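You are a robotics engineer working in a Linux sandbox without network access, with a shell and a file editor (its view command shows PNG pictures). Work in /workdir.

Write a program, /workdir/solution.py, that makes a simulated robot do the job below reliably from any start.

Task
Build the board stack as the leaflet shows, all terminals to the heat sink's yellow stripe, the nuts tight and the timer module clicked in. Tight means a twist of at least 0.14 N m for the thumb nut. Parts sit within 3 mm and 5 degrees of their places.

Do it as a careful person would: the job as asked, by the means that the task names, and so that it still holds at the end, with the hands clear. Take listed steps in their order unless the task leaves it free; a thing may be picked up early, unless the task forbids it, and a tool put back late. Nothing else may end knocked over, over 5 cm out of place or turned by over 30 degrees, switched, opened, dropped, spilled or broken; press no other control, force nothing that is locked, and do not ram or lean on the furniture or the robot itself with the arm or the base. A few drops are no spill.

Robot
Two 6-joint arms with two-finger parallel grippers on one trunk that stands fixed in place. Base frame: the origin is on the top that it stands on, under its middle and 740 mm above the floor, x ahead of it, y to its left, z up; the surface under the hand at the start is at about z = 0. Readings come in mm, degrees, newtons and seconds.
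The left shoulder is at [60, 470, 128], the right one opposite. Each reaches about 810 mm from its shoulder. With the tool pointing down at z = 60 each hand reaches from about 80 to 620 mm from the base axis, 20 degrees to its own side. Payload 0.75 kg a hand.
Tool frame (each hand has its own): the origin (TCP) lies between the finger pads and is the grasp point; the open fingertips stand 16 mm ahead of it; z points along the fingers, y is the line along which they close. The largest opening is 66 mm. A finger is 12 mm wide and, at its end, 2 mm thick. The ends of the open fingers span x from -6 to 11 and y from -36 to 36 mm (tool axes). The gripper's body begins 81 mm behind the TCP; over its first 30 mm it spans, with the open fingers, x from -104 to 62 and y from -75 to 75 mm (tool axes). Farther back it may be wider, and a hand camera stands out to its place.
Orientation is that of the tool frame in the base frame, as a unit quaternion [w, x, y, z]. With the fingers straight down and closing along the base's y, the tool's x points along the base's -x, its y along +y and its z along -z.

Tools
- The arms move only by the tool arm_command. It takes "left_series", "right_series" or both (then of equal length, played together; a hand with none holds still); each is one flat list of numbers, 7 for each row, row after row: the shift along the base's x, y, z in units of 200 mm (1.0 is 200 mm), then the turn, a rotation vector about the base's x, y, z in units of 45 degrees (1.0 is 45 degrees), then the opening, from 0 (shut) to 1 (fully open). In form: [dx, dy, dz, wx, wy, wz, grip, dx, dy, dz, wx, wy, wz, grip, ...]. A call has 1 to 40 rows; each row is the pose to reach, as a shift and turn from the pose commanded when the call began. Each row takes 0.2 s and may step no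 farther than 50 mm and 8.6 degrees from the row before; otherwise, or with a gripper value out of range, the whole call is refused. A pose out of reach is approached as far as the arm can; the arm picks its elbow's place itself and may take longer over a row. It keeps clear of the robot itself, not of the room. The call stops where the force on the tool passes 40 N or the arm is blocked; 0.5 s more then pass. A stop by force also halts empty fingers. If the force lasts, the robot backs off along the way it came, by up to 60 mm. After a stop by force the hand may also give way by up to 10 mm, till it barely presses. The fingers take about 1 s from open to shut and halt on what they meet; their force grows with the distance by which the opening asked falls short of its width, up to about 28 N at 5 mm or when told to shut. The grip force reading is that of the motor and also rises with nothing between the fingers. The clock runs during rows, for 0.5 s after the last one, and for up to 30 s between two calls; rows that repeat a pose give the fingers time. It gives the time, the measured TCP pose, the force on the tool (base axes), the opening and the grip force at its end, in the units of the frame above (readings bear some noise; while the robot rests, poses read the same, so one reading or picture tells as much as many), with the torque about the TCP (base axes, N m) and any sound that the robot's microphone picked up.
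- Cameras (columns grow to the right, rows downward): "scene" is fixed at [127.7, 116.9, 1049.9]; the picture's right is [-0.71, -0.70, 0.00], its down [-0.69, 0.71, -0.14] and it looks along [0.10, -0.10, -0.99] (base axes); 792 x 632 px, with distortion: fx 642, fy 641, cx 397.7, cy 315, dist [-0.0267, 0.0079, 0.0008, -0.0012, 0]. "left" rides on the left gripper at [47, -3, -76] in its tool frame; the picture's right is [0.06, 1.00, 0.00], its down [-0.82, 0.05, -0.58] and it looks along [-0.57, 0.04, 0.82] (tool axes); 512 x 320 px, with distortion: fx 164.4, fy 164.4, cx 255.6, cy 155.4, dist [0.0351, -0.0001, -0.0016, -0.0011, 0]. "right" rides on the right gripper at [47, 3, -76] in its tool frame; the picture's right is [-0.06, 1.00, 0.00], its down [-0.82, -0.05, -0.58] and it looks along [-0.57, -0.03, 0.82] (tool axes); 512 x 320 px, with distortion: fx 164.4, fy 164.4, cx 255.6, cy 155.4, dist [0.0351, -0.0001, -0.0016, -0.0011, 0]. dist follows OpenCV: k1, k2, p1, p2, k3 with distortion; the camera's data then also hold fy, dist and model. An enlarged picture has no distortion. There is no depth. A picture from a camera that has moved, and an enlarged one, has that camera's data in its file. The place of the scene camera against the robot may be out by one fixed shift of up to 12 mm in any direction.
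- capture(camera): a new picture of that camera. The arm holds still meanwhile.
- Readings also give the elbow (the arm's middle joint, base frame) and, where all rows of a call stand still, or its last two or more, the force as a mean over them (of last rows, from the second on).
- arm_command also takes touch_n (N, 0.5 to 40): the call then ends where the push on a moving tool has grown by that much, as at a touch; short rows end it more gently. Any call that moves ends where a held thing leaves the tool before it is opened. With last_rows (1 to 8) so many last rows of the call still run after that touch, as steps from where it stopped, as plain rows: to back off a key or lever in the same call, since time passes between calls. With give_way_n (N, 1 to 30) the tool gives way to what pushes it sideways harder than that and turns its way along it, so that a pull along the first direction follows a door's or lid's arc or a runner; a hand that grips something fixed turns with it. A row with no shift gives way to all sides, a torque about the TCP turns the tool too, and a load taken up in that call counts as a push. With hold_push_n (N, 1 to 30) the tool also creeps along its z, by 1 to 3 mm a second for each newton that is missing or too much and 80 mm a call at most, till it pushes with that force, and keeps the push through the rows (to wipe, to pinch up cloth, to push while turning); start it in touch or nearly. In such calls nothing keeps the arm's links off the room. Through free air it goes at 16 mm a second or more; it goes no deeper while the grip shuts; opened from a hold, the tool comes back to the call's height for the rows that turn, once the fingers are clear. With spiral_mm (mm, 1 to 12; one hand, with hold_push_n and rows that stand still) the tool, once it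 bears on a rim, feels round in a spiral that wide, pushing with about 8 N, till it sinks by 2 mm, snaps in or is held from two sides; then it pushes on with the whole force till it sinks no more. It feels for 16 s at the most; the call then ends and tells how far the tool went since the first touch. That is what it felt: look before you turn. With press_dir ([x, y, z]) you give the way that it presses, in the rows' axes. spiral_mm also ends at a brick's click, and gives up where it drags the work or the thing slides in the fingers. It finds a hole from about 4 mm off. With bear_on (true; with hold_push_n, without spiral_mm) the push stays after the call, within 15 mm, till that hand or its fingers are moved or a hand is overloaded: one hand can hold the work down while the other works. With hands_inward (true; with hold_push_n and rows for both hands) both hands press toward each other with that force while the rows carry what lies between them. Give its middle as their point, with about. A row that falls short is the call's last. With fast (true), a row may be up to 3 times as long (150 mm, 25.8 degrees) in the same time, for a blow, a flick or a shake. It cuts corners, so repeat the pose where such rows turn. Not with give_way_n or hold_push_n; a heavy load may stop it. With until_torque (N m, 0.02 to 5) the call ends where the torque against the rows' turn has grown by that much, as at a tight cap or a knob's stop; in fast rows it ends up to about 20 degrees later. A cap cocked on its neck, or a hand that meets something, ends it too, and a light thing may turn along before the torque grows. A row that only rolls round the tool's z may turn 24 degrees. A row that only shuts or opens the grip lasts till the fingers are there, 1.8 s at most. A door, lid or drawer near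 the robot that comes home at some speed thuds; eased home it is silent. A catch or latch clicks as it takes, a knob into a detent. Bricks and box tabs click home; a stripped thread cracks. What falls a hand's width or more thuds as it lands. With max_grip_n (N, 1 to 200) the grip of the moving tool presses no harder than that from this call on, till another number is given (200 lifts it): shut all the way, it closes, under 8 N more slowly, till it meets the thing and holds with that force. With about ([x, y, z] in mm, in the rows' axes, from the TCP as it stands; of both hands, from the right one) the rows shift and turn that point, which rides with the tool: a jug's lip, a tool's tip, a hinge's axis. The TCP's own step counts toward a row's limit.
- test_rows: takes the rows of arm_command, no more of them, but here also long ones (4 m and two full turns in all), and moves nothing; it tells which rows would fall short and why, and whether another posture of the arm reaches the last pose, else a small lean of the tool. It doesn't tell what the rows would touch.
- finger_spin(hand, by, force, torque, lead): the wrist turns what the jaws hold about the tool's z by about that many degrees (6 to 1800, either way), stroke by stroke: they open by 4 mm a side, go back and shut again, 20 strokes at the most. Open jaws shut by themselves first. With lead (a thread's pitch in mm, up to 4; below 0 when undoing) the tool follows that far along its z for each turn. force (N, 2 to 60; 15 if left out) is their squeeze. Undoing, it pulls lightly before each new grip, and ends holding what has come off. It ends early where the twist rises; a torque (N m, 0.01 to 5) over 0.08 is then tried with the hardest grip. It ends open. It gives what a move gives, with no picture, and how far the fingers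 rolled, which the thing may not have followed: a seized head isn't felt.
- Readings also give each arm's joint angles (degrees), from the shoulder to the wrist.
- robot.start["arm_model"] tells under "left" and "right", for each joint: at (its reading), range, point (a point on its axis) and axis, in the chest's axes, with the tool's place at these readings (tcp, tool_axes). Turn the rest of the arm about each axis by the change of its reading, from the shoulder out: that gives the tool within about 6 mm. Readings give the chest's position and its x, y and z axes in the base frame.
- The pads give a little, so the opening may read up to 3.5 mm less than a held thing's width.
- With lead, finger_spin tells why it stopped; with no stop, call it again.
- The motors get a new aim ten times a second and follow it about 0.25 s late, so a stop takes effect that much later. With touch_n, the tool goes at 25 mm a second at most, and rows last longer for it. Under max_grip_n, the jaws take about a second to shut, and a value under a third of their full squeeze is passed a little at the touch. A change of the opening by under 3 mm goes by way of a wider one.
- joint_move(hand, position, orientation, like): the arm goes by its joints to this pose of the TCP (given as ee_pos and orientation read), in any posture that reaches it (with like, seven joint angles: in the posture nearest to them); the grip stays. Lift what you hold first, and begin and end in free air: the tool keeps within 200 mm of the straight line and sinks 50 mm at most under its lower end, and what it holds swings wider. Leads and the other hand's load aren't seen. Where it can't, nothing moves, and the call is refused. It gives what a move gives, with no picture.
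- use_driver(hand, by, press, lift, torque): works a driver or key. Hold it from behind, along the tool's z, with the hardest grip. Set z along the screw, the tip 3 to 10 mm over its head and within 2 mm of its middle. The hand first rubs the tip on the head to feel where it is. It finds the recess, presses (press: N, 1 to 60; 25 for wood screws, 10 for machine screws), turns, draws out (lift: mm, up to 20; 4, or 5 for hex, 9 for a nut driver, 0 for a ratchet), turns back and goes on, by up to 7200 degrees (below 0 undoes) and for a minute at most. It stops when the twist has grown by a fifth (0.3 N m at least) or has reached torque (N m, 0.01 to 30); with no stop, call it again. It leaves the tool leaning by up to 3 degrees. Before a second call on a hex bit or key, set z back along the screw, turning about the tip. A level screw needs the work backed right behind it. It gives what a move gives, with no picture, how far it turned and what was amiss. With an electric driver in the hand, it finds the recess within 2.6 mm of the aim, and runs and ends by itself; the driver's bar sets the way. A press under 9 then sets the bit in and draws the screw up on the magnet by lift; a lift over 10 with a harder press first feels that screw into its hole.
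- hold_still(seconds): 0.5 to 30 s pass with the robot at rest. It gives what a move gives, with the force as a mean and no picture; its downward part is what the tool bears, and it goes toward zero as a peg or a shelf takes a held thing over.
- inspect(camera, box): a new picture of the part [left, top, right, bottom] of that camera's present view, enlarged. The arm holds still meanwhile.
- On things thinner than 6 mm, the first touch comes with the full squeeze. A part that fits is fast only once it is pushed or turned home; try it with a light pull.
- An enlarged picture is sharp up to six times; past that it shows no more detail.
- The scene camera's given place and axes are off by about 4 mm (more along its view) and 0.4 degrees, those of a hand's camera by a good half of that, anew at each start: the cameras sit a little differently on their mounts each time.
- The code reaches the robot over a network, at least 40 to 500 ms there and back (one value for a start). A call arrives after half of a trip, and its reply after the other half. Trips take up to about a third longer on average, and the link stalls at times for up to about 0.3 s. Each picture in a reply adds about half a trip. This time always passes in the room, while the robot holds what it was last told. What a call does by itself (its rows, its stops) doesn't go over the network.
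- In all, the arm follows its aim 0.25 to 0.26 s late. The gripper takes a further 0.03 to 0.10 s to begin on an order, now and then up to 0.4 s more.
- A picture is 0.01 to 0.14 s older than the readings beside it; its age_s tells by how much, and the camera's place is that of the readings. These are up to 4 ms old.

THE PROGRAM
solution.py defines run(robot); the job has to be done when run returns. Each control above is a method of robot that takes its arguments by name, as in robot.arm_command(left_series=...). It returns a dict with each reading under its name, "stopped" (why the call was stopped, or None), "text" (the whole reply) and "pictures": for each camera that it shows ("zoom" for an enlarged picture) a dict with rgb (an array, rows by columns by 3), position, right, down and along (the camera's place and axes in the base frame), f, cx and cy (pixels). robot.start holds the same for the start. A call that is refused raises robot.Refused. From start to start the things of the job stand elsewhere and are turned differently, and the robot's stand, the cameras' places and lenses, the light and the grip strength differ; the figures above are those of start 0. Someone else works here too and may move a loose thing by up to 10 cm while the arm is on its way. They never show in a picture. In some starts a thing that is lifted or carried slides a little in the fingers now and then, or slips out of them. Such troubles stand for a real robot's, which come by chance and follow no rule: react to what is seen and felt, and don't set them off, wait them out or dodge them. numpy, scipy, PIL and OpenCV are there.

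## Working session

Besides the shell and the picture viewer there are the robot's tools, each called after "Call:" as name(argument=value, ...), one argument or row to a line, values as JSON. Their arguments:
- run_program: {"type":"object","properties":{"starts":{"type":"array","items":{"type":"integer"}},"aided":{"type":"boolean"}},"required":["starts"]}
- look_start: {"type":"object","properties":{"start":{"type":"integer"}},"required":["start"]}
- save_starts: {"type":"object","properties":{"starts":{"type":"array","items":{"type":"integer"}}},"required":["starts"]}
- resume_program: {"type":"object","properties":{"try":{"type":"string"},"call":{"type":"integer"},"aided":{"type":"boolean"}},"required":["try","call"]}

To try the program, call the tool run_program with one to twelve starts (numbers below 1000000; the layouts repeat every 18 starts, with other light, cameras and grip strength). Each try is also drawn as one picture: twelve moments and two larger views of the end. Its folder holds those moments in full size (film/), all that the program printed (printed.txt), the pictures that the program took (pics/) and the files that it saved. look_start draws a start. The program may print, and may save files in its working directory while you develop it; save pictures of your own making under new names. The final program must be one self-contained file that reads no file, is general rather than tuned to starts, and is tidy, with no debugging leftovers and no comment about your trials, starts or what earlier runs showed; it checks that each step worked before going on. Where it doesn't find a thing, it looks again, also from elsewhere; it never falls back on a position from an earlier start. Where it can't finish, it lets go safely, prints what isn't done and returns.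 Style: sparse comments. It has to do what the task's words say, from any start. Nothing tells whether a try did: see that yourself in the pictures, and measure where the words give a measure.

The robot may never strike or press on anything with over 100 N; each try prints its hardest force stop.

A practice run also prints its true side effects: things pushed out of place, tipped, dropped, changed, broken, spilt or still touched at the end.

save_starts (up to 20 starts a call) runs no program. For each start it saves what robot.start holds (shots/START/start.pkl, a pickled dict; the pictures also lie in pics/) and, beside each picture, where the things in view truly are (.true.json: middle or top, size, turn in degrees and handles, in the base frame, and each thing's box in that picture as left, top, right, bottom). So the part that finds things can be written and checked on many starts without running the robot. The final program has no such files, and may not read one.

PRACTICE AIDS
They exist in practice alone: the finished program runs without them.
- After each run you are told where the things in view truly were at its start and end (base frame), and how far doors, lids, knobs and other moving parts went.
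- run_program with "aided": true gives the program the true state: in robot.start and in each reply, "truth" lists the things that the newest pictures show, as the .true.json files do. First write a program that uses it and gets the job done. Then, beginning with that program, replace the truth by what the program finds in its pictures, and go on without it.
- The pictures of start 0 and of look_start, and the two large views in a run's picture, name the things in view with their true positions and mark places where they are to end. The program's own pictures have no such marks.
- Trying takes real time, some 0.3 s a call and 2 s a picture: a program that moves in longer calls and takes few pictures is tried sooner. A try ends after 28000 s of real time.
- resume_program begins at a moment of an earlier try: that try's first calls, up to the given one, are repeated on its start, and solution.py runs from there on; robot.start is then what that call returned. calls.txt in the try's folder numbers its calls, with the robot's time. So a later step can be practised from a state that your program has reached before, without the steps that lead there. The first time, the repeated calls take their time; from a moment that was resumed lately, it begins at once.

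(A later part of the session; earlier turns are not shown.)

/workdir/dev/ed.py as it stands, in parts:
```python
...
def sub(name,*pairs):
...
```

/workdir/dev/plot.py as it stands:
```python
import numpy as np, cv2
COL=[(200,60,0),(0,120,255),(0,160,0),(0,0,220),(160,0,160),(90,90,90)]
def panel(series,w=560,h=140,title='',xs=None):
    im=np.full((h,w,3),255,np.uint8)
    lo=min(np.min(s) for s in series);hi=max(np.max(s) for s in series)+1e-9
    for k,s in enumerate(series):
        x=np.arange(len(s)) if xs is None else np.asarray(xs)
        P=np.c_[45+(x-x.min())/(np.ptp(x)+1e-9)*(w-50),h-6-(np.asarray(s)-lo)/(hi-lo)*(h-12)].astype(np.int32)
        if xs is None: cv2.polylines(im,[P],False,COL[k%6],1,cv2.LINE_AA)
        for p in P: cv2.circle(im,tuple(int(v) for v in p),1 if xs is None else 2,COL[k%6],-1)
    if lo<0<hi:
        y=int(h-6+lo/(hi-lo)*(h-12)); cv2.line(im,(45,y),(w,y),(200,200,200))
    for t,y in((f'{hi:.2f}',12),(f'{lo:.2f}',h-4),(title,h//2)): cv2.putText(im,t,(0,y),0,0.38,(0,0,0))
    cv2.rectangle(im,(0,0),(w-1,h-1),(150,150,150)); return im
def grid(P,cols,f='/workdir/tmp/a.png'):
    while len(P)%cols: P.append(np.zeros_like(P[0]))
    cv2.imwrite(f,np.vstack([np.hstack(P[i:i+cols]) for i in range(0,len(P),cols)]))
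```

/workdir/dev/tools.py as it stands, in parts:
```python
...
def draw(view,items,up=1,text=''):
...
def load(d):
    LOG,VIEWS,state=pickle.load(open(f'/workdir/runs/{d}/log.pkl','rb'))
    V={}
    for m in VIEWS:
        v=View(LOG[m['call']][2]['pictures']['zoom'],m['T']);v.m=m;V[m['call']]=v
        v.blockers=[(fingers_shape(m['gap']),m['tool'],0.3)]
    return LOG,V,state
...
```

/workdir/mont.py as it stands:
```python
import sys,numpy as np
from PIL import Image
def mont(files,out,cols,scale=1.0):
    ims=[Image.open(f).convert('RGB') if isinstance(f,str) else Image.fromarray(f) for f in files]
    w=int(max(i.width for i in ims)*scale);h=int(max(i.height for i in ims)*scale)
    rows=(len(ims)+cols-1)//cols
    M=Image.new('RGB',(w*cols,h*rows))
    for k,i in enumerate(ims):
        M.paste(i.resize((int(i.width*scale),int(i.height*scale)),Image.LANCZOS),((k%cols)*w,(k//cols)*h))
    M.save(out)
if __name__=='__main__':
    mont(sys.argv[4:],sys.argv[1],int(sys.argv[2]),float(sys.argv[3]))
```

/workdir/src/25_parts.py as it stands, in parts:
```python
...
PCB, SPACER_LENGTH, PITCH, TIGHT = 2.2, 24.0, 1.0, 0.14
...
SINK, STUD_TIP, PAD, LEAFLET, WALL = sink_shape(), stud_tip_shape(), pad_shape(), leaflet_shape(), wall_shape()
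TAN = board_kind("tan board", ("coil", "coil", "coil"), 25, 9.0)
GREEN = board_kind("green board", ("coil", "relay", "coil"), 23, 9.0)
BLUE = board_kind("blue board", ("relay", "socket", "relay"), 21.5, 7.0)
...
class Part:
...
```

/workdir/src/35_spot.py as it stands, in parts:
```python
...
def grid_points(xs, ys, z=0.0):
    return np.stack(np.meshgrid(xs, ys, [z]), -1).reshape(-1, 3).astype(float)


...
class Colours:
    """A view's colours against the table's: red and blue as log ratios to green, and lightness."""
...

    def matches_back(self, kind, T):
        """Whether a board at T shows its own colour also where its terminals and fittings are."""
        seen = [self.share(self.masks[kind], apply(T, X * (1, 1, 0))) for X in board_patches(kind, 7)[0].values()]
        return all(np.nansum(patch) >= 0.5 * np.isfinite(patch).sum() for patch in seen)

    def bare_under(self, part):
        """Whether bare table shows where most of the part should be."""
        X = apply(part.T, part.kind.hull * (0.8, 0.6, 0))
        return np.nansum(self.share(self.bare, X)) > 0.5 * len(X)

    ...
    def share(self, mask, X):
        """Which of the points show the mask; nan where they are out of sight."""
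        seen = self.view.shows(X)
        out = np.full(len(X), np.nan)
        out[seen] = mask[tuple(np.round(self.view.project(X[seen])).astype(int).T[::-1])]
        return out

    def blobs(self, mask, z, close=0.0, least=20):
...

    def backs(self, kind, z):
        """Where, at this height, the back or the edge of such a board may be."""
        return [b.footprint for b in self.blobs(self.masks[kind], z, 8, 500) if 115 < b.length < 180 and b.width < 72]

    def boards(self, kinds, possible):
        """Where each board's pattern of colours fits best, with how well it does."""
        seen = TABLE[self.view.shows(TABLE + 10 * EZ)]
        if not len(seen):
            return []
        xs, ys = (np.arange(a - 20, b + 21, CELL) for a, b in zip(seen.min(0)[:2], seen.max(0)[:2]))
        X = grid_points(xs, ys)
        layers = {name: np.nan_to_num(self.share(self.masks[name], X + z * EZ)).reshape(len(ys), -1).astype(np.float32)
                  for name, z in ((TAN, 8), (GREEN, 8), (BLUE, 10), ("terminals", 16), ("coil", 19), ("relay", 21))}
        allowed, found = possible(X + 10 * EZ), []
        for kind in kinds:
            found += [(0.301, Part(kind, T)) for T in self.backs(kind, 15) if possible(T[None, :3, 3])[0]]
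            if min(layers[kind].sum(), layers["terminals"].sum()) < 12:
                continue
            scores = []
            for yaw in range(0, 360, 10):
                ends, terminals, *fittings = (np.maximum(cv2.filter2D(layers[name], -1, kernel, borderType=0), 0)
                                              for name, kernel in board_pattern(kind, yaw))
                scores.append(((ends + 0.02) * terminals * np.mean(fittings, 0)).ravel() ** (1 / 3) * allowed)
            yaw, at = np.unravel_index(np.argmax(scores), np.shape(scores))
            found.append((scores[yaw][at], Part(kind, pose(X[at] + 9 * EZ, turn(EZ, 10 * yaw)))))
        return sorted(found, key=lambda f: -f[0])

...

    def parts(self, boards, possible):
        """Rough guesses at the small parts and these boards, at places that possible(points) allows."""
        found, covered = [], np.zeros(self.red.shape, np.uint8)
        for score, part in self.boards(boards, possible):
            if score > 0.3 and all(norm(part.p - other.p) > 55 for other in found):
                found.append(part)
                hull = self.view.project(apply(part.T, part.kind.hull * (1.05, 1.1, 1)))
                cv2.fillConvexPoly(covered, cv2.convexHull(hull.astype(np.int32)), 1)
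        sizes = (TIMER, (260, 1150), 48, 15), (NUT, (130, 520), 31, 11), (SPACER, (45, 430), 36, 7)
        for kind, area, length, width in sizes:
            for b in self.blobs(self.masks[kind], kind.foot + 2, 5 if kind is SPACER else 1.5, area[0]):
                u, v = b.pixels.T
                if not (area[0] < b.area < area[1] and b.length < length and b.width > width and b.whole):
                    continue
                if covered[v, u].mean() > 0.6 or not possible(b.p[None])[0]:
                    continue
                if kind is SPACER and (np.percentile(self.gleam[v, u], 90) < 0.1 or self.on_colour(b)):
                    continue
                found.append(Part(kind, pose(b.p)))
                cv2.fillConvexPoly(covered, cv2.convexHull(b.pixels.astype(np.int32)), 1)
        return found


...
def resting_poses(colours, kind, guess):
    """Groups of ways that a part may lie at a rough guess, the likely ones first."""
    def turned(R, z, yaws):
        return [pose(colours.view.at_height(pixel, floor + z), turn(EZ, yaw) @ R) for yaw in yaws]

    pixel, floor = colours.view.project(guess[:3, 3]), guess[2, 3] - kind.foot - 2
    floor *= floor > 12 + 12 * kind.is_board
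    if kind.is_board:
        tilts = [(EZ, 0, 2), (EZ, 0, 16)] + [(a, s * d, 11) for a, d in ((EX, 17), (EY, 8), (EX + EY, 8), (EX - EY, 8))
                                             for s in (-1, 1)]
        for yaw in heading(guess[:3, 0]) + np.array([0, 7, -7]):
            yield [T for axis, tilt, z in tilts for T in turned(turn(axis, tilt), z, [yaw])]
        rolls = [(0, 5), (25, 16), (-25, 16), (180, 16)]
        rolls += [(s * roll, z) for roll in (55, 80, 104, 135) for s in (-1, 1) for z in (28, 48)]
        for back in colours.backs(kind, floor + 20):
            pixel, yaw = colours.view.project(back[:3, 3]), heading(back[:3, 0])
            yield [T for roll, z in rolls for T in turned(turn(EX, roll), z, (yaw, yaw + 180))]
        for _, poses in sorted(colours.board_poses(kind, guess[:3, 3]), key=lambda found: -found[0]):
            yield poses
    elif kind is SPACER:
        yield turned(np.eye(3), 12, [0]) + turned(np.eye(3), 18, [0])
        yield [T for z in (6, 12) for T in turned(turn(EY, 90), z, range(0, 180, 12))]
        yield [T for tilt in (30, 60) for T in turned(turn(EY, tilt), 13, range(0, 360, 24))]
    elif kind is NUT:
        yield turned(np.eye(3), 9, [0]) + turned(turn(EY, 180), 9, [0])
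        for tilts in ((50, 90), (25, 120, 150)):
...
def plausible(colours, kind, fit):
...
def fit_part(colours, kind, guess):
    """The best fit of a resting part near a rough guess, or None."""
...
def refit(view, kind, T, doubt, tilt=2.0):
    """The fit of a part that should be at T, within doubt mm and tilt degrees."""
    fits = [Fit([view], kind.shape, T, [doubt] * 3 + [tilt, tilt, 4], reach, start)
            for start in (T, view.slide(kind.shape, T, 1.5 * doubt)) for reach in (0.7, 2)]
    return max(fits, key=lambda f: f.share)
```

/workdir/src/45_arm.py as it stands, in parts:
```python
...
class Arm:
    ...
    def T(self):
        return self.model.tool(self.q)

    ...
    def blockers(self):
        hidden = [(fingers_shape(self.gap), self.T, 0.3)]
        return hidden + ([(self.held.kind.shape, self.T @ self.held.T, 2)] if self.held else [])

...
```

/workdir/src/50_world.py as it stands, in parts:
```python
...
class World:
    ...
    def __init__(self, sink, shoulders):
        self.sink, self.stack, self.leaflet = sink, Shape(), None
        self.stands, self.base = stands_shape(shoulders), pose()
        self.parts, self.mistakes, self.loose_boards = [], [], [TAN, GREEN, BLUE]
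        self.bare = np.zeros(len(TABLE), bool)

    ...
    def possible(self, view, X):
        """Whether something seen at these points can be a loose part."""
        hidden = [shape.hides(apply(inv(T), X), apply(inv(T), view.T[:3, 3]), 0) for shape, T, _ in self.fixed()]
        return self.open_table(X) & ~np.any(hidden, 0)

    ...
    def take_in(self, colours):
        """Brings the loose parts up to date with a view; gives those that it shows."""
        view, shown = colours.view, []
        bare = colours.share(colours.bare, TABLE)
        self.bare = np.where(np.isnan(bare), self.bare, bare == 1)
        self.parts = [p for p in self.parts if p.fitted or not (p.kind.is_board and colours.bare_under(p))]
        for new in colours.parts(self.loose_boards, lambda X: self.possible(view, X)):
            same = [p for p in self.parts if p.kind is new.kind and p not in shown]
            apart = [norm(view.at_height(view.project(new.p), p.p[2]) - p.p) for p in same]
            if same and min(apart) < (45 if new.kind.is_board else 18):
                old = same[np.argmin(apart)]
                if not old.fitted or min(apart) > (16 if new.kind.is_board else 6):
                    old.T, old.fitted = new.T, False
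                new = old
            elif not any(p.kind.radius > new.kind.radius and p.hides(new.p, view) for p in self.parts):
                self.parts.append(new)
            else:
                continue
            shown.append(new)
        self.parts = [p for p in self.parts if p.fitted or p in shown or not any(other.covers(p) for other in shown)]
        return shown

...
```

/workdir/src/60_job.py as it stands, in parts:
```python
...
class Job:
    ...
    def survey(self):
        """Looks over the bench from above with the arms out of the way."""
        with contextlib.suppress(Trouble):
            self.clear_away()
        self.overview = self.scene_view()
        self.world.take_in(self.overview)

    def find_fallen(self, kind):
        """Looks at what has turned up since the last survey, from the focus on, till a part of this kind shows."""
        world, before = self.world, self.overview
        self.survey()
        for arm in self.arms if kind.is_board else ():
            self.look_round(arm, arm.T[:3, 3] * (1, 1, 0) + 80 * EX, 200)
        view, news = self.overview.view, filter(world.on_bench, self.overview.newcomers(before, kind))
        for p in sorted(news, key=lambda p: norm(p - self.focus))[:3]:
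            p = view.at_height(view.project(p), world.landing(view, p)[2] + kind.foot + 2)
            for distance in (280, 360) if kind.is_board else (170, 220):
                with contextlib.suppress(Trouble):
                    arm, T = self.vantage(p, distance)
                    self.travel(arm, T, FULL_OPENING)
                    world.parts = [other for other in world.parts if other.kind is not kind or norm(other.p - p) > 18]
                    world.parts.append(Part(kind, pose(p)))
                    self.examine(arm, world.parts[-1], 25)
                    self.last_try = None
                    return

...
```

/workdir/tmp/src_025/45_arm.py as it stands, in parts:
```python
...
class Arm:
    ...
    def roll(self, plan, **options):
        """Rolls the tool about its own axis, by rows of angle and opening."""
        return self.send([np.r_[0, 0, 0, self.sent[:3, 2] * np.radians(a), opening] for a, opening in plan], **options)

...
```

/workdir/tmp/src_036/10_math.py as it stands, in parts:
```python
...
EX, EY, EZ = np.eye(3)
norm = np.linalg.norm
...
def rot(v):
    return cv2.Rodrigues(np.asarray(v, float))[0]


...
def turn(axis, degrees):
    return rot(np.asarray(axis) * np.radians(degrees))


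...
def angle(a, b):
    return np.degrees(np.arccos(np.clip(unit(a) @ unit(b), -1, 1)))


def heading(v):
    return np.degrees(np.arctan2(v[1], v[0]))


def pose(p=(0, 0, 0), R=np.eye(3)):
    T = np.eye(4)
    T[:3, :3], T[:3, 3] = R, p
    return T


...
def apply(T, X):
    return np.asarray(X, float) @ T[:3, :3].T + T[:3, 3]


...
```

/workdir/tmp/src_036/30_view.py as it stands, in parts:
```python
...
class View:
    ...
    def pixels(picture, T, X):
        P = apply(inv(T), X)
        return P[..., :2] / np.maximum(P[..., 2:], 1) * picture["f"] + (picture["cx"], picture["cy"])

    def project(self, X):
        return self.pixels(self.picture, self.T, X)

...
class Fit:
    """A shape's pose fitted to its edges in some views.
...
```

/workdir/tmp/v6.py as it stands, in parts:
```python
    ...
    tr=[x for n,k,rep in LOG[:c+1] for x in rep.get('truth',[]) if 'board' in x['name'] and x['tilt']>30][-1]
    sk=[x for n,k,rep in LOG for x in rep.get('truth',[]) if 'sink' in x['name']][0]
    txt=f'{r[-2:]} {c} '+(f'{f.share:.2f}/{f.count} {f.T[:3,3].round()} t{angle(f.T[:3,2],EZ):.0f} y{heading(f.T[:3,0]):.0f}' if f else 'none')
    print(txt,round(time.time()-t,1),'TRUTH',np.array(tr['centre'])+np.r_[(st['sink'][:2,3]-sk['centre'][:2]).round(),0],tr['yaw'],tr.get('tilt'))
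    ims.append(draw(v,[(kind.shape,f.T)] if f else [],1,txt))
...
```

View /workdir/tmp/a.png

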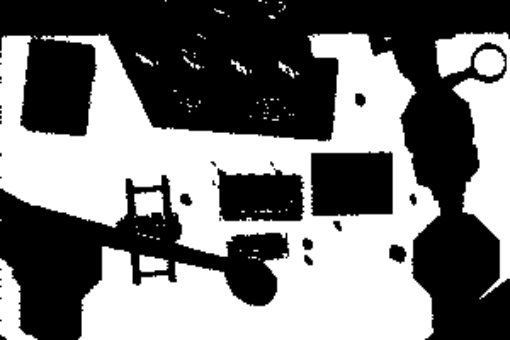

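```bash
cd /workdir && cat dev/ed.py && python3 - <<'EOF'
import sys
sys.path.insert(0,'dev')
from ed import sub
sub('35', '''    def boards(self, kinds, possible):''','''    def boards(self, kinds, possible):''',
 '''            found += [(0.301, Part(kind, T)) for T in self.backs(kind, 15) if possible(T[None, :3, 3])[0]]
''','',
 '''    def parts(self, boards, possible):
        """Rough guesses at the small parts and these boards, at places that possible(points) allows."""
        found, covered = [], np.zeros(self.red.shape, np.uint8)
        for score, part in self.boards(boards, possible):
            if score > 0.3 and all(norm(part.p - other.p) > 55 for other in found):
''','''    def parts(self, boards, fallen, possible):
        """Rough guesses at the small parts and these boards, at places that possible(points) allows.
        A board that has fallen may lie any way up."""
        found, covered = [], np.zeros(self.red.shape, np.uint8)
        guesses = [part for score, part in self.boards(boards, possible) if score > 0.3]
        if fallen in boards:
            guesses += [Part(fallen, T) for T in self.backs(fallen, 15) if possible(T[None, :3, 3])[0]]
        for part in guesses:
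            if all(norm(part.p - other.p) > 55 for other in found):
''')
sub('50','''        self.parts, self.mistakes, self.loose_boards = [], [], [TAN, GREEN, BLUE]
''','''        self.parts, self.mistakes, self.loose_boards, self.fallen = [], [], [TAN, GREEN, BLUE], None
''','colours.parts(self.loose_boards, lambda','colours.parts(self.loose_boards, self.fallen, lambda')
sub('60','''        world, before = self.world, self.overview
        self.survey()
''','''        world, before = self.world, self.overview
        world.fallen = kind
        self.survey()
''')
s=open('tmp/v6.py').read()
s=s.replace("    sk=[x for n,k,rep in LOG for x in rep.get('truth',[]) if 'sink' in x['name']][0]\n","").replace("+np.r_[(st['sink'][:2,3]-sk['centre'][:2]).round(),0]",",st['sink'][:2,3].round()")
open('tmp/v6.py','w').write(s)
EOF
python3 tmp/v6.py
```

```text
import glob
def sub(name,*pairs):
    p=glob.glob(f'/workdir/src/{name}*')[0] if '/' not in name else '/workdir/'+name;s=open(p).read()
    for a,b in zip(pairs[::2],pairs[1::2]):
        if isinstance(a,tuple):
            i=s.index(a[0]);j=s.index(a[1],i) if a[1] else len(s);s=s[:i]+b+s[j:]
        else:
            assert a in s,(name,a);s=s.replace(a,b)
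    open(p,'w').write(s)
t0 53 0.60/91 [351.  88.  71.] t136 y-90 5.8 TRUTH [350.  89.  49.] [359.  87.] -90.0 124
t0 57 none 5.6 TRUTH [350.  89.  49.] [359.  87.] -90.0 124
t2 54 0.59/81 [347. -11.  71.] t134 y-90 4.6 TRUTH [350. -10.  50.] [354.  -7.] 90.0 124
t2 56 0.81/122 [346. -13.  65.] t135 y90 2.5 TRUTH [350. -10.  50.] [354.  -7.] 90.0 124
t2 59 0.71/108 [347.  -7.  67.] t135 y89 4.4 TRUTH [350. -10.  50.] [354.  -7.] 90.0 124
t2 62 none 2.5 TRUTH [350. -10.  50.] [354.  -7.] 90.0 124
t5 53 0.69/123 [301.  45.  73.] t135 y-90 5.3 TRUTH [298.  43.  50.] [312.  42.] -90.0 121
t5 55 0.66/80 [301.  33.  90.] t101 y90 4.8 TRUTH [298.  43.  50.] [312.  42.] -90.0 121
t5 59 none 3.5 TRUTH [298.  43.  50.] [312.  42.] -90.0 121
t5 70 0.76/169 [292.  34.  71.] t93 y91 5.0 TRUTH [283.  43.  53.] [312.  42.] -90.0 93
t5 74 0.89/172 [293.  44.  52.] t93 y-90 3.5 TRUTH [283.  43.  53.] [312.  42.] -90.0 93
95 181 0.75/157 [298.  43.  73.] t52 y-90 4.4 TRUTH [312.  42.  78.] [299.  41.] -90.0 52
```

View /workdir/tmp/a.png

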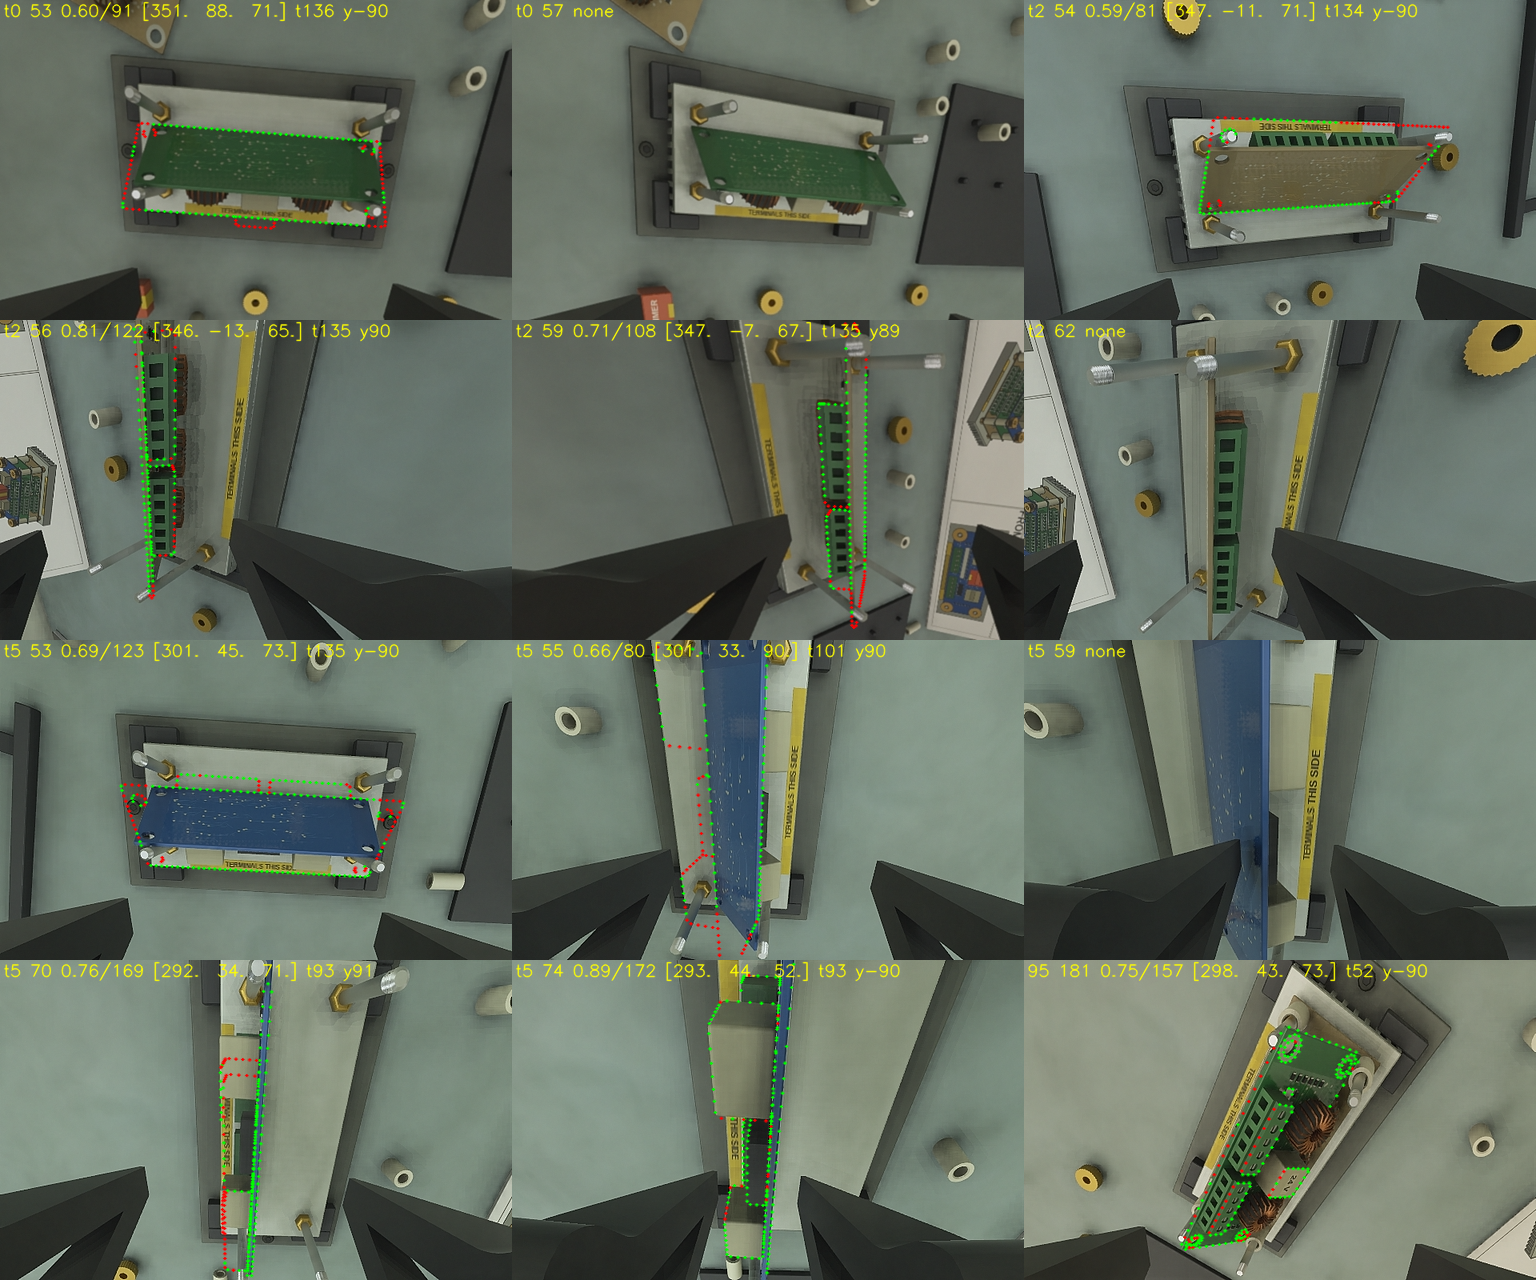

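```bash
cd /workdir && sed -n 1,140p src/25_parts.py
```

```text
# The heat sink's frame lies on the table, x along it, the yellow stripe towards -y. A board's
# frame lies in its upper face, the terminals towards -y. Small parts have theirs in the middle.
STUDS = [(-63, 22), (-63, -22), (63, 22), (63, -22)]
SINK_TOP, STANDOFF_TOP, STUD_TOP = 23.5, 32.0, 94.0
PCB, SPACER_LENGTH, PITCH, TIGHT = 2.2, 24.0, 1.0, 0.14
FITTINGS_X, SOCKET_Y, SOCKET_TOP = (-32, 0, 32), 12.0, 7.0
FINGERTIP, PADS, FULL_OPENING = np.array([3.5, 0.0, 16.0]), np.array([2.7, 0.0, 11.0]), 66.0
TIMER_SEAT = pose((0, SOCKET_Y, SOCKET_TOP + 8))
LEAFLET_LEAN = 31.5
BENCH_HALF = (600, 385)


def sink_shape():
    s = Shape()
    s.box(0, 0, 0, 3, 200, 110)
    s.rect(0, 0, 0.3, 200, 110, 24, 14, -1)
    s.rect(0, 0, 3, 200, 110, 24, 14, -1, far_only=True)
    s.box(0, 0, 3, SINK_TOP, 155.7, 73.5)
    s.rect(0, 0, SINK_TOP, 155.7, 73.5, 24, 12, 1)
    s.rect(0, -33.3, SINK_TOP, 99.7, 6.5, 16, 3)
    for x, y in STUDS:
        s.box(np.sign(x) * 74, np.sign(y) * 33, 3, 12, 28, 28)
        s.cylinder(x, y, SINK_TOP, STANDOFF_TOP, 5.5)
        s.cylinder(x, y, STANDOFF_TOP, STUD_TOP - 1, 2.8, 20)
    return s


def board_shape(fittings):
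    s = Shape()
    s.box(0, 0, -PCB, 0, 140, 58)
    s.rect(0, 0, 0, 140, 58, 22, 10, far_only=True)
    s.rect(0, 0, -PCB, 140, 58, 22, 10)
    s.rect(-21, -8.5, 0, 50.3, 5.7, 10, 2, 1)
    s.rect(25, -7.7, 1, 22, 7.5, 5, 2, -1)
    for x, y in STUDS:
        s.ring(x, y, 0, 6.05, 14, 1)
        s.ring(x, y, 0, 3.45, 10)
    for x in (-23.5, 23.5):
        s.box(x, -20.3, 0, 11.7, 41.2, 12.6)
        s.rect(x, -20.3, 11.7, 41.2, 12.6, 8, 3)
    for x, fitting in zip(FITTINGS_X, fittings):
        if fitting == "coil":
            s.cylinder(x, 12, 0, 15, 13)
        elif fitting == "relay":
            s.box(x, 12, 0, 15.7, 21.9, 21.9)
            s.rect(x, 12, 15.7, 21.9, 21.9, 5, 5, 1)
        else:
            s.box(x, SOCKET_Y, 0, SOCKET_TOP, 25, 19)
            s.rect(x, SOCKET_Y, SOCKET_TOP, 25, 19, 6, 5)
            s.rect(x, 4, SOCKET_TOP, 10.2, 2.9, 5, 2, 1)
    s.frame_boxes()
    for x, y in STUDS:
        s.frame.ring(x, y, -PCB, 3.45, 10)
    return s


def spacer_shape():
    s = Shape()
    s.cylinder(0, 0, -12, 12, 6.17, 12)
    for end in (-1, 1):
        s.ring(0, 0, 12 * end, 6.18, 28)
        s.ring(0, 0, 11.3 * end, 3.48, 14, facing=end * EZ)
    return s


def nut_shape():
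    s = Shape(slack=0.9)
    s.cylinder(0, 0, -1.7, 7, 9.65, 6)
    s.cylinder(0, 0, -7, -1.7, 6, 3)
    for z, r, n, tone in ((7, 9.65, 47, 0), (-1.7, 9.65, 47, 0), (-7, 6, 28, 0), (7, 3.3, 22, 0), (-7, 3.3, 22, 0)):
        s.ring(0, 0, z, r, n, tone)
    return s


def timer_shape():
    s = Shape(slack=0.7)
    s.box(0, 0, -7.7, 13.7, 25.8, 20.8, 7)
    s.rect(0, 0, 13.7, 25.8, 20.8, 12, 10)
    s.rect(0, 0, -7.7, 25.8, 20.8, 12, 10)
    s.rect(0, -8.95, 14.2, 10.2, 3.7, 8, 4)
    for x in (-5.1, 5.1):
        s.line((x, -10.8, -4), (x, -10.8, 14), (x, 0, 0), 6)
    s.box(0, 0, -14, -8, 17, 10)
    return s


def stud_tip_shape():
    s = Shape()
    s.cylinder(0, 0, -6.5, -1, 2.95, 8)
    s.ring(0, 0, -1, 2.95, 12)
    s.ring(0, 0, 0, 2.05, 30)
    return s


def pad_shape():
    """The top board's pad round a stud, in the frame of the stud's tip."""
    s = Shape(slack=0.45)
    s.ring(0, 0, STANDOFF_TOP + 3 * PCB + 2 * SPACER_LENGTH - STUD_TOP, 5.95, 48, 1)
    return s


def fingertips_shape(gap):
    s = Shape()
    for side in (-1, 1):
        tip = FINGERTIP + side * (gap / 2 - 0.13) * EY
        near, far, inward = tip + 4.86 * EX, tip - 4.86 * EX, -side * EY
        s.line(far, near, inward, 12, -1)
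        s.line(near + side * 2.23 * EY, near + (3.9, side * 11.26, -20), EZ, 14, -1)
        s.line(far, far + (-7.16, side * 1.98, -20), inward, 14, -1)
    return s


def finger_section(back):
    """A finger's middle and half width in x, and its inner and outer face, so far back from its tip."""
    return FINGERTIP[0] - 0.08 * back, min(4.9 + 0.28 * back, 24), 0.1 * back, min(2.1 + 0.45 * back, 27)


def fingers_shape(gap):
    s = Shape()
    sections = [(16 - back, *finger_section(back)) for back in (0, 55, 80)]
    for side in (-1, 1):
        corners = [(x + dx, side * (gap / 2 + y), z)
                   for z, x, half, *faces in sections for dx in (-half, half) for y in faces]
        s.wedges.append(np.unique(ConvexHull(corners).equations.round(4), axis=0))
    s.box(0, 0, -110, -70, 60, 150)
    return s


@functools.cache
def gripper_balls(gap):
    """Rows of x, y, z and radius that cover the gripper; the first two are its camera."""
    balls = [(53, 0, -79, 15), (35, 0, -84, 9), (-50, 0, -135, 16)]
    for back in (1.2, 3.5, 6.5, 10, 15, 21, 28, 36, 45, 55, 66):
        x, half, inner, outer = finger_section(back)
        r = (outer - inner) / 2
        for side, across in itertools.product((-1, 1), (-1, 0, 1)):
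            balls.append((x + across * (half - 0.7 * r), side * (gap / 2 + inner + r), 16 - back, r))
    balls += [(x, y, -97, 18) for x in (-10, 12) for y in range(-63, 64, 18)]
    balls += [(x, y, z, 21) for x, z in ((-80, -135), (-97, -124)) for y in (-10, 10)]
    balls += [(0, 0, z, 38) for z in (-135, -170, -205)]
```

```bash
cd /workdir && python3 - <<'EOF'
import sys
sys.path.insert(0,'dev')
from ed import sub
sub('35', ('    def matches_back(self, kind, T):','    def bare_under'),'''    def matches_back(self, kind, T):
        """Whether the back of a board at T shows in its own colour all over."""
        seen = self.share(self.masks[kind], apply(T, grid_points(range(-66, 67, 12), range(-25, 26, 10), -PCB)))
        return np.nansum(seen) > 0.8 * np.isfinite(seen).sum()

''',
('    def backs(self, kind, z):','    def boards('),'''    def backs(self, kind, z):
        """The blobs, taken at this height, that may be the back or the edge of such a board."""
        return [b for b in self.blobs(self.masks[kind], z, 8, 500) if 115 < b.length < 180 and b.width < 72]

    def back_poses(self, blob):
        """The poses that put the corners of a board's back on those of the blob."""
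        hull = cv2.convexHull(blob.pixels.astype(np.float32))
        corners = (cv2.approxPolyDP(hull, 0.025 * cv2.arcLength(hull, True), True) - self.view.centre) / self.view.f
        back = np.array([(70, 29, -PCB), (70, -29, -PCB), (-70, -29, -PCB), (-70, 29, -PCB)])
        for k in range(4) if len(corners) == 4 else ():
            _, r, p = cv2.solvePnP(back, np.roll(corners, k, 0), np.eye(3), None, flags=cv2.SOLVEPNP_SQPNP)
            yield self.view.T @ pose(p.ravel(), rot(r.ravel()))

''',
'''            guesses += [Part(fallen, T) for T in self.backs(fallen, 15) if possible(T[None, :3, 3])[0]]''',
'''            guesses += [Part(fallen, b.footprint) for b in self.backs(fallen, 15) if possible(b.p[None])[0]]''',
'''        for back in colours.backs(kind, floor + 20):
            pixel, yaw = colours.view.project(back[:3, 3]), heading(back[:3, 0])
''','''        for back in colours.backs(kind, floor + 20):
            yield colours.back_poses(back)
            pixel, yaw = colours.view.project(back.footprint[:3, 3]), heading(back.footprint[:3, 0])
''',
'''    if kind.is_board:
        tilts = [''','''    if kind.is_board:
        if guess[2, 2] < 0.7:
            yield [guess, guess @ pose(R=turn(EZ, 180))]
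        tilts = [''')
EOF
cat > tmp/v7.py <<'EOF'
import sys,time,json
sys.path.insert(0,'dev')
from tools import *
seqs=[('037_start0',(53,),GREEN,(353,86,28)),('037_start0',(57,),GREEN,(353,86,28)),('037_start2',(54,56,59,62),TAN,(353,-5,28)),('037_start5',(53,55,59),BLUE,(300,45,28)),('035_start84',(50,),TAN,(272.9,-17.4,28.2)),('035_start87',(368,),BLUE,(211,95.7,4.2)),('035_start91',(194,),GREEN,(161,103,4.2))]
ims=[];last=None
for r,cs,kind,p in seqs:
  T=pose(p);before=None
  for c in cs:
    if r!=last: LOG,V,st=load(r); last=r
    v=V[c]; v.blockers.append((SINK,st['sink'],0.5)); col=Colours(v,v.m['table'])
    t=time.time()
    f = again = None if before is None else refit(v, kind, before, 3, 2)
    if not f or f.share < 0.9:
        other = fit_part(col, kind, T)
        f = other if not f or other and other.score > 1.3 * f.score else f
    if f: T=before=f.T
    tr=[x for n,k,rep in LOG[:c+1] for x in rep.get('truth',[]) if 'board' in x['name'] and x['tilt']>30][-1]
    txt=f'{r[-2:]} {c} '+(f'{f.share:.2f}/{f.count} {f.T[:3,3].round()} t{angle(f.T[:3,2],EZ):.0f} y{heading(f.T[:3,0]):.0f}' if f else 'none')
    print(txt,f is again,round(time.time()-t,1),'TRUTH',np.array(tr['centre']),tr['yaw'],tr.get('tilt'))
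    ims.append(draw(v,[(kind.shape,f.T)] if f else [],1,txt))
ims=[cv2.resize(i,(512,320)) for i in ims]
cv2.imwrite('tmp/a.png',np.vstack([np.hstack(ims[i:i+3]) for i in (0,3,6,9)])[:,:,::-1])
EOF
python3 tmp/v7.py; python3 -c "import cv2; print(cv2.__version__)"
```

```text
t0 53 0.67/84 [349.  87.  52.] t106 y-91 False 2.6 TRUTH [350.  89.  49.] -90.0 124
t0 57 0.72/123 [358.  96.  48.] t125 y90 False 2.5 TRUTH [350.  89.  49.] -90.0 124
t2 54 0.71/82 [347.  16.  29.] t134 y91 False 2.1 TRUTH [350. -10.  50.] 90.0 124
t2 56 0.99/97 [364.   6.  47.] t135 y-90 False 1.3 TRUTH [350. -10.  50.] 90.0 124
t2 59 0.85/82 [363.   5.  47.] t136 y-90 True 0.1 TRUTH [350. -10.  50.] 90.0 124
t2 62 0.76/82 [364.   5.  47.] t136 y-90 True 1.6 TRUTH [350. -10.  50.] 90.0 124
t5 53 0.80/102 [292.  45.  34.] t91 y90 False 1.3 TRUTH [298.  43.  50.] -90.0 121
t5 55 0.89/154 [295.  48.  26.] t93 y90 False 0.1 TRUTH [298.  43.  50.] -90.0 121
t5 59 0.84/90 [298.  46.  39.] t97 y90 False 0.1 TRUTH [298.  43.  50.] -90.0 121
84 50 0.92/114 [263. -25.  48.] t105 y-90 False 1.1 TRUTH [274. -11.  50.] -89.0 105
87 368 0.96/153 [206.  87.  18.] t176 y138 False 1.6 TRUTH [205.  99.  12.] -42.0 176
91 194 1.00/143 [159. 121.  14.] t171 y115 False 1.4 TRUTH [159. 106.   9.] -65.0 172
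4.12.0
```

```bash
cd /workdir && cat > tmp/v8.py <<'EOF'
import sys,time,json
sys.path.insert(0,'dev')
from tools import *
seqs=[('037_start0',53,GREEN,(353,86,28)),('037_start0',57,GREEN,(353,86,28)),('037_start2',54,TAN,(353,-5,28)),('037_start5',53,BLUE,(300,45,28))]
ims=[];last=None;sp=(15,15,10,12,12,10)
for r,c,kind,p in seqs:
    if r!=last: LOG,V,st=load(r); last=r
    v=V[c]; v.blockers.append((SINK,st['sink'],0.5)); col=Colours(v,v.m['table'])
    print(r,c,[(round(b.length),round(b.width)) for b in col.blobs(col.masks[kind],20,8,500)])
    best=None
    for b in col.backs(kind,20):
        for T in col.back_poses(b):
            f=Fit([v],kind.shape,T,sp,5,T); f=Fit([v],kind.shape,T,sp,2.5,f.T)
            print('  ',T[:3,3].round(),round(angle(T[:3,2],EZ)),round(heading(T[:3,0])),'->',round(f.share,2),f.count,f.T[:3,3].round(),round(angle(f.T[:3,2],EZ)),plausible(col,kind,f))
            if not best or f.score>best.score: best=f
    ims+= [draw(v,[(kind.shape,best.T)] if best else [],1), np.dstack([col.masks[kind].astype(np.uint8)*255]*3)]
ims=[cv2.resize(i,(512,320)) for i in ims]
cv2.imwrite('tmp/a.png',np.vstack([np.hstack(ims[i:i+2]) for i in (0,2,4,6)])[:,:,::-1])
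EOF
python3 tmp/v8.py
```

```text
037_start0 53 [(166, 38)]
   [361.  88. 189.] 81 177 -> 0.23 21 [360.  95. 183.] 81 False
   [360.  86.  52.] 57 -91 -> 0.42 88 [359.  86.  53.] 56 True
   [361.  88. 189.] 81 -3 -> 0.29 33 [360.  76. 188.] 81 False
   [360.  86.  52.] 57 89 -> 0.29 63 [359.  86.  52.] 55 False
037_start0 57 [(157, 39)]
   [360. 168. 209.] 82 111 -> 0.33 28 [360. 171. 216.] 83 False
   [361.  84.  50.] 56 -90 -> 0.43 90 [360.  85.  51.] 55 True
   [360. 168. 209.] 82 -69 -> 0.29 39 [360. 168. 210.] 81 False
   [361.  84.  50.] 56 90 -> 0.36 73 [360.  85.  52.] 56 False
037_start2 54 [(20, 15), (91, 8), (172, 62)]
   [360. -19.  86.] 49 88 -> 0.38 72 [358. -15.  77.] 49 False
   [361. -68. 162.] 80 -119 -> 0.37 47 [361. -70. 160.] 79 False
   [360. -19.  86.] 49 -92 -> 0.25 44 [360. -17.  84.] 48 False
   [361. -68. 162.] 80 61 -> 0.43 30 [356. -73. 159.] 82 False
037_start5 53 [(167, 38)]
   [317.  47. 190.] 84 -178 -> 0.38 55 [317.  47. 184.] 83 False
   [311.  46.  53.] 61 -90 -> 0.38 100 [309.  46.  53.] 59 True
   [317.  47. 190.] 84 2 -> 0.29 35 [315.  49. 187.] 85 False
   [311.  46.  53.] 61 90 -> 0.37 102 [309.  46.  53.] 59 True
```

View /workdir/tmp/a.png

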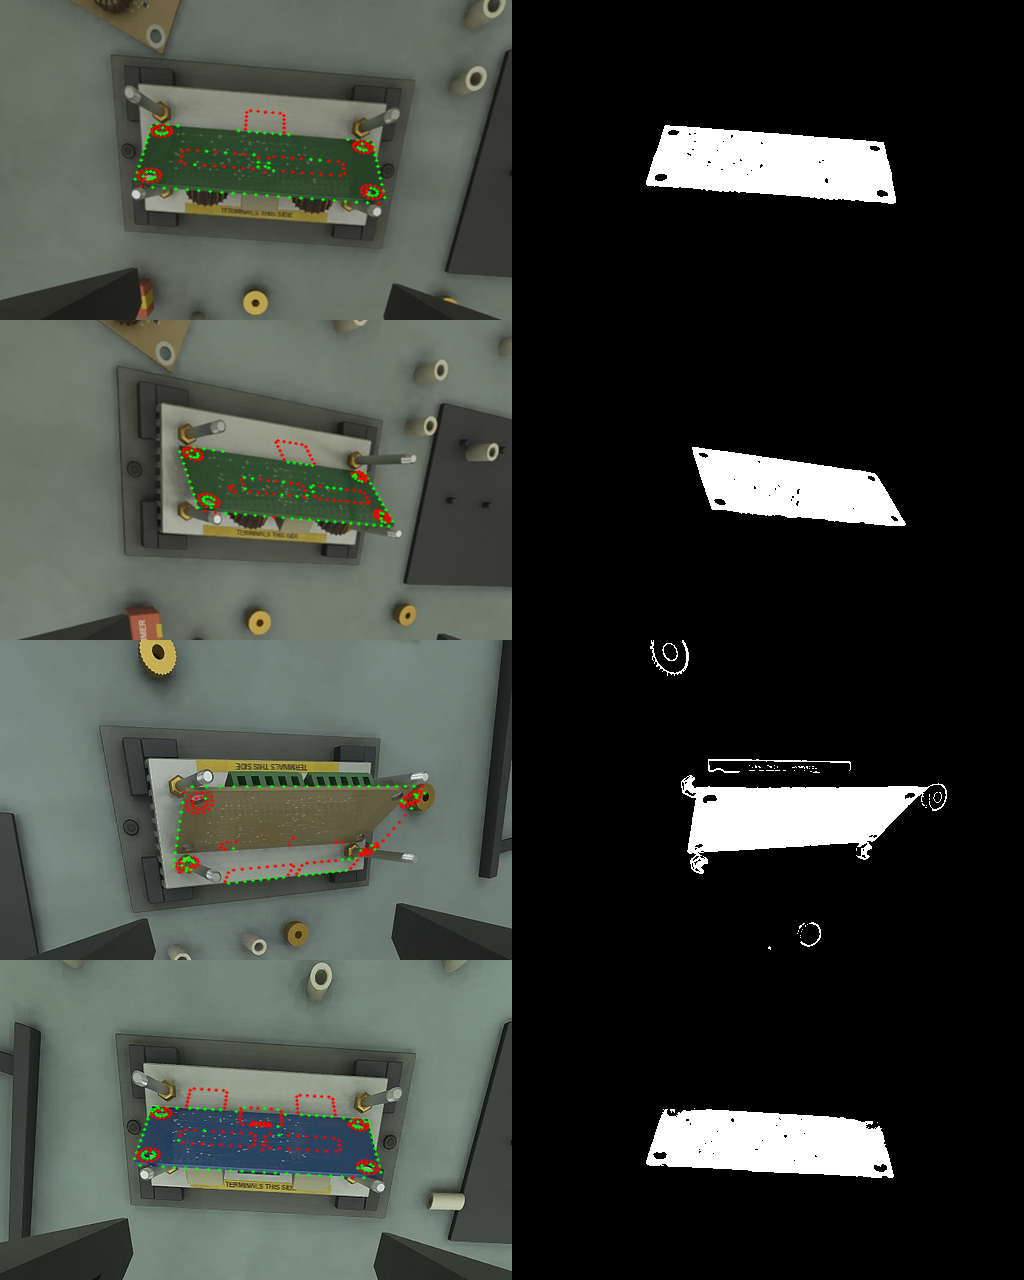

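```bash
cd /workdir && python3 - <<'EOF'
import sys
sys.path.insert(0,'dev')
from ed import sub
sub('35', ('    def back_poses(self, blob):','    def boards('),'''    def back_poses(self, kind):
        """The poses that put the corners of a board's back on those of a four-sided patch of its colour."""
        back = np.array([(70, 29, -PCB), (-70, 29, -PCB), (-70, -29, -PCB), (70, -29, -PCB)])
        for blob in self.blobs(cv2.medianBlur(self.masks[kind].astype(np.uint8), int(7 * self.grain) | 1), 0, 0, 5000):
            hull = cv2.convexHull(blob.pixels.astype(np.float32))
            corners = (cv2.approxPolyDP(hull, cv2.arcLength(hull, True) / 40, True) - self.view.centre) / self.view.f
            for k in range(4) if len(corners) == 4 else ():
                _, r, p = cv2.solvePnP(back, np.roll(corners, k, 0), np.eye(3), None, flags=cv2.SOLVEPNP_SQPNP)
                yield self.view.T @ pose(p.ravel(), rot(r.ravel()))

''','''        for back in colours.backs(kind, floor + 20):
            yield colours.back_poses(back)
''','''        yield colours.back_poses(kind)
        for back in colours.backs(kind, floor + 20):
''')
s=open('tmp/v8.py').read().replace("for b in col.backs(kind,20):","for b in [0]:").replace("back_poses(b)","back_poses(kind)")
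open('tmp/v8.py','w').write(s)
EOF
python3 tmp/v8.py; python3 tmp/v7.py
```

```text
037_start0 53 [(166, 38)]
   [356.  87.  49.] 122 -90 -> 0.91 141 [357.  86.  51.] 124 True
   [356.  88. 188.] 98 0 -> 0.32 43 [356.  88. 192.] 97 False
   [356.  87.  49.] 122 90 -> 0.74 132 [357.  86.  51.] 124 True
   [356.  88. 188.] 98 -180 -> 0.34 44 [356.  87. 193.] 97 False
037_start0 57 [(157, 39)]
   [357.  82.  43.] 123 -89 -> 0.95 142 [358.  85.  51.] 124 True
   [356. 165. 203.] 98 -68 -> 0.31 41 [356. 164. 206.] 98 False
   [357.  82.  43.] 123 91 -> 0.82 142 [358.  85.  51.] 124 True
   [356. 165. 203.] 98 112 -> 0.36 50 [356. 160. 199.] 98 False
037_start2 54 [(20, 15), (91, 8), (172, 62)]
   [355. -69. 160.] 99 -117 -> 0.34 46 [356. -73. 162.] 100 False
   [355. -12.  58.] 137 -92 -> 0.45 61 [356. -10.  56.] 136 False
   [355. -69. 160.] 99 63 -> 0.32 43 [355. -73. 162.] 99 False
   [355. -12.  58.] 137 88 -> 0.65 111 [355. -12.  61.] 132 True
037_start5 53 [(167, 38)]
   [306.  46.  51.] 115 -90 -> 0.97 176 [308.  46.  52.] 121 True
   [311.  47. 191.] 95 -3 -> 0.37 55 [313.  47. 197.] 94 False
   [306.  46.  51.] 115 90 -> 0.79 142 [308.  46.  51.] 121 True
   [311.  47. 191.] 95 177 -> 0.36 52 [313.  47. 198.] 94 False
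t0 53 0.91/141 [357.  86.  51.] t124 y-90 False 0.5 TRUTH [350.  89.  49.] -90.0 124
t0 57 0.95/142 [358.  85.  51.] t124 y-90 False 0.4 TRUTH [350.  89.  49.] -90.0 124
t2 54 0.71/82 [347.  16.  29.] t134 y91 False 2.2 TRUTH [350. -10.  50.] 90.0 124
t2 56 0.99/97 [364.   6.  47.] t135 y-90 False 1.4 TRUTH [350. -10.  50.] 90.0 124
t2 59 0.85/82 [363.   5.  47.] t136 y-90 True 0.1 TRUTH [350. -10.  50.] 90.0 124
t2 62 0.76/82 [364.   5.  47.] t136 y-90 True 1.6 TRUTH [350. -10.  50.] 90.0 124
t5 53 0.97/176 [308.  46.  52.] t121 y-90 False 0.5 TRUTH [298.  43.  50.] -90.0 121
t5 55 0.98/149 [308.  45.  52.] t121 y-90 True 0.0 TRUTH [298.  43.  50.] -90.0 121
t5 59 0.95/100 [308.  45.  52.] t121 y-90 True 0.0 TRUTH [298.  43.  50.] -90.0 121
84 50 0.92/114 [263. -25.  48.] t105 y-90 False 1.1 TRUTH [274. -11.  50.] -89.0 105
87 368 0.96/153 [206.  87.  18.] t176 y138 False 1.7 TRUTH [205.  99.  12.] -42.0 176
91 194 1.00/143 [159. 121.  13.] t171 y115 False 0.5 TRUTH [159. 106.   9.] -65.0 172
```

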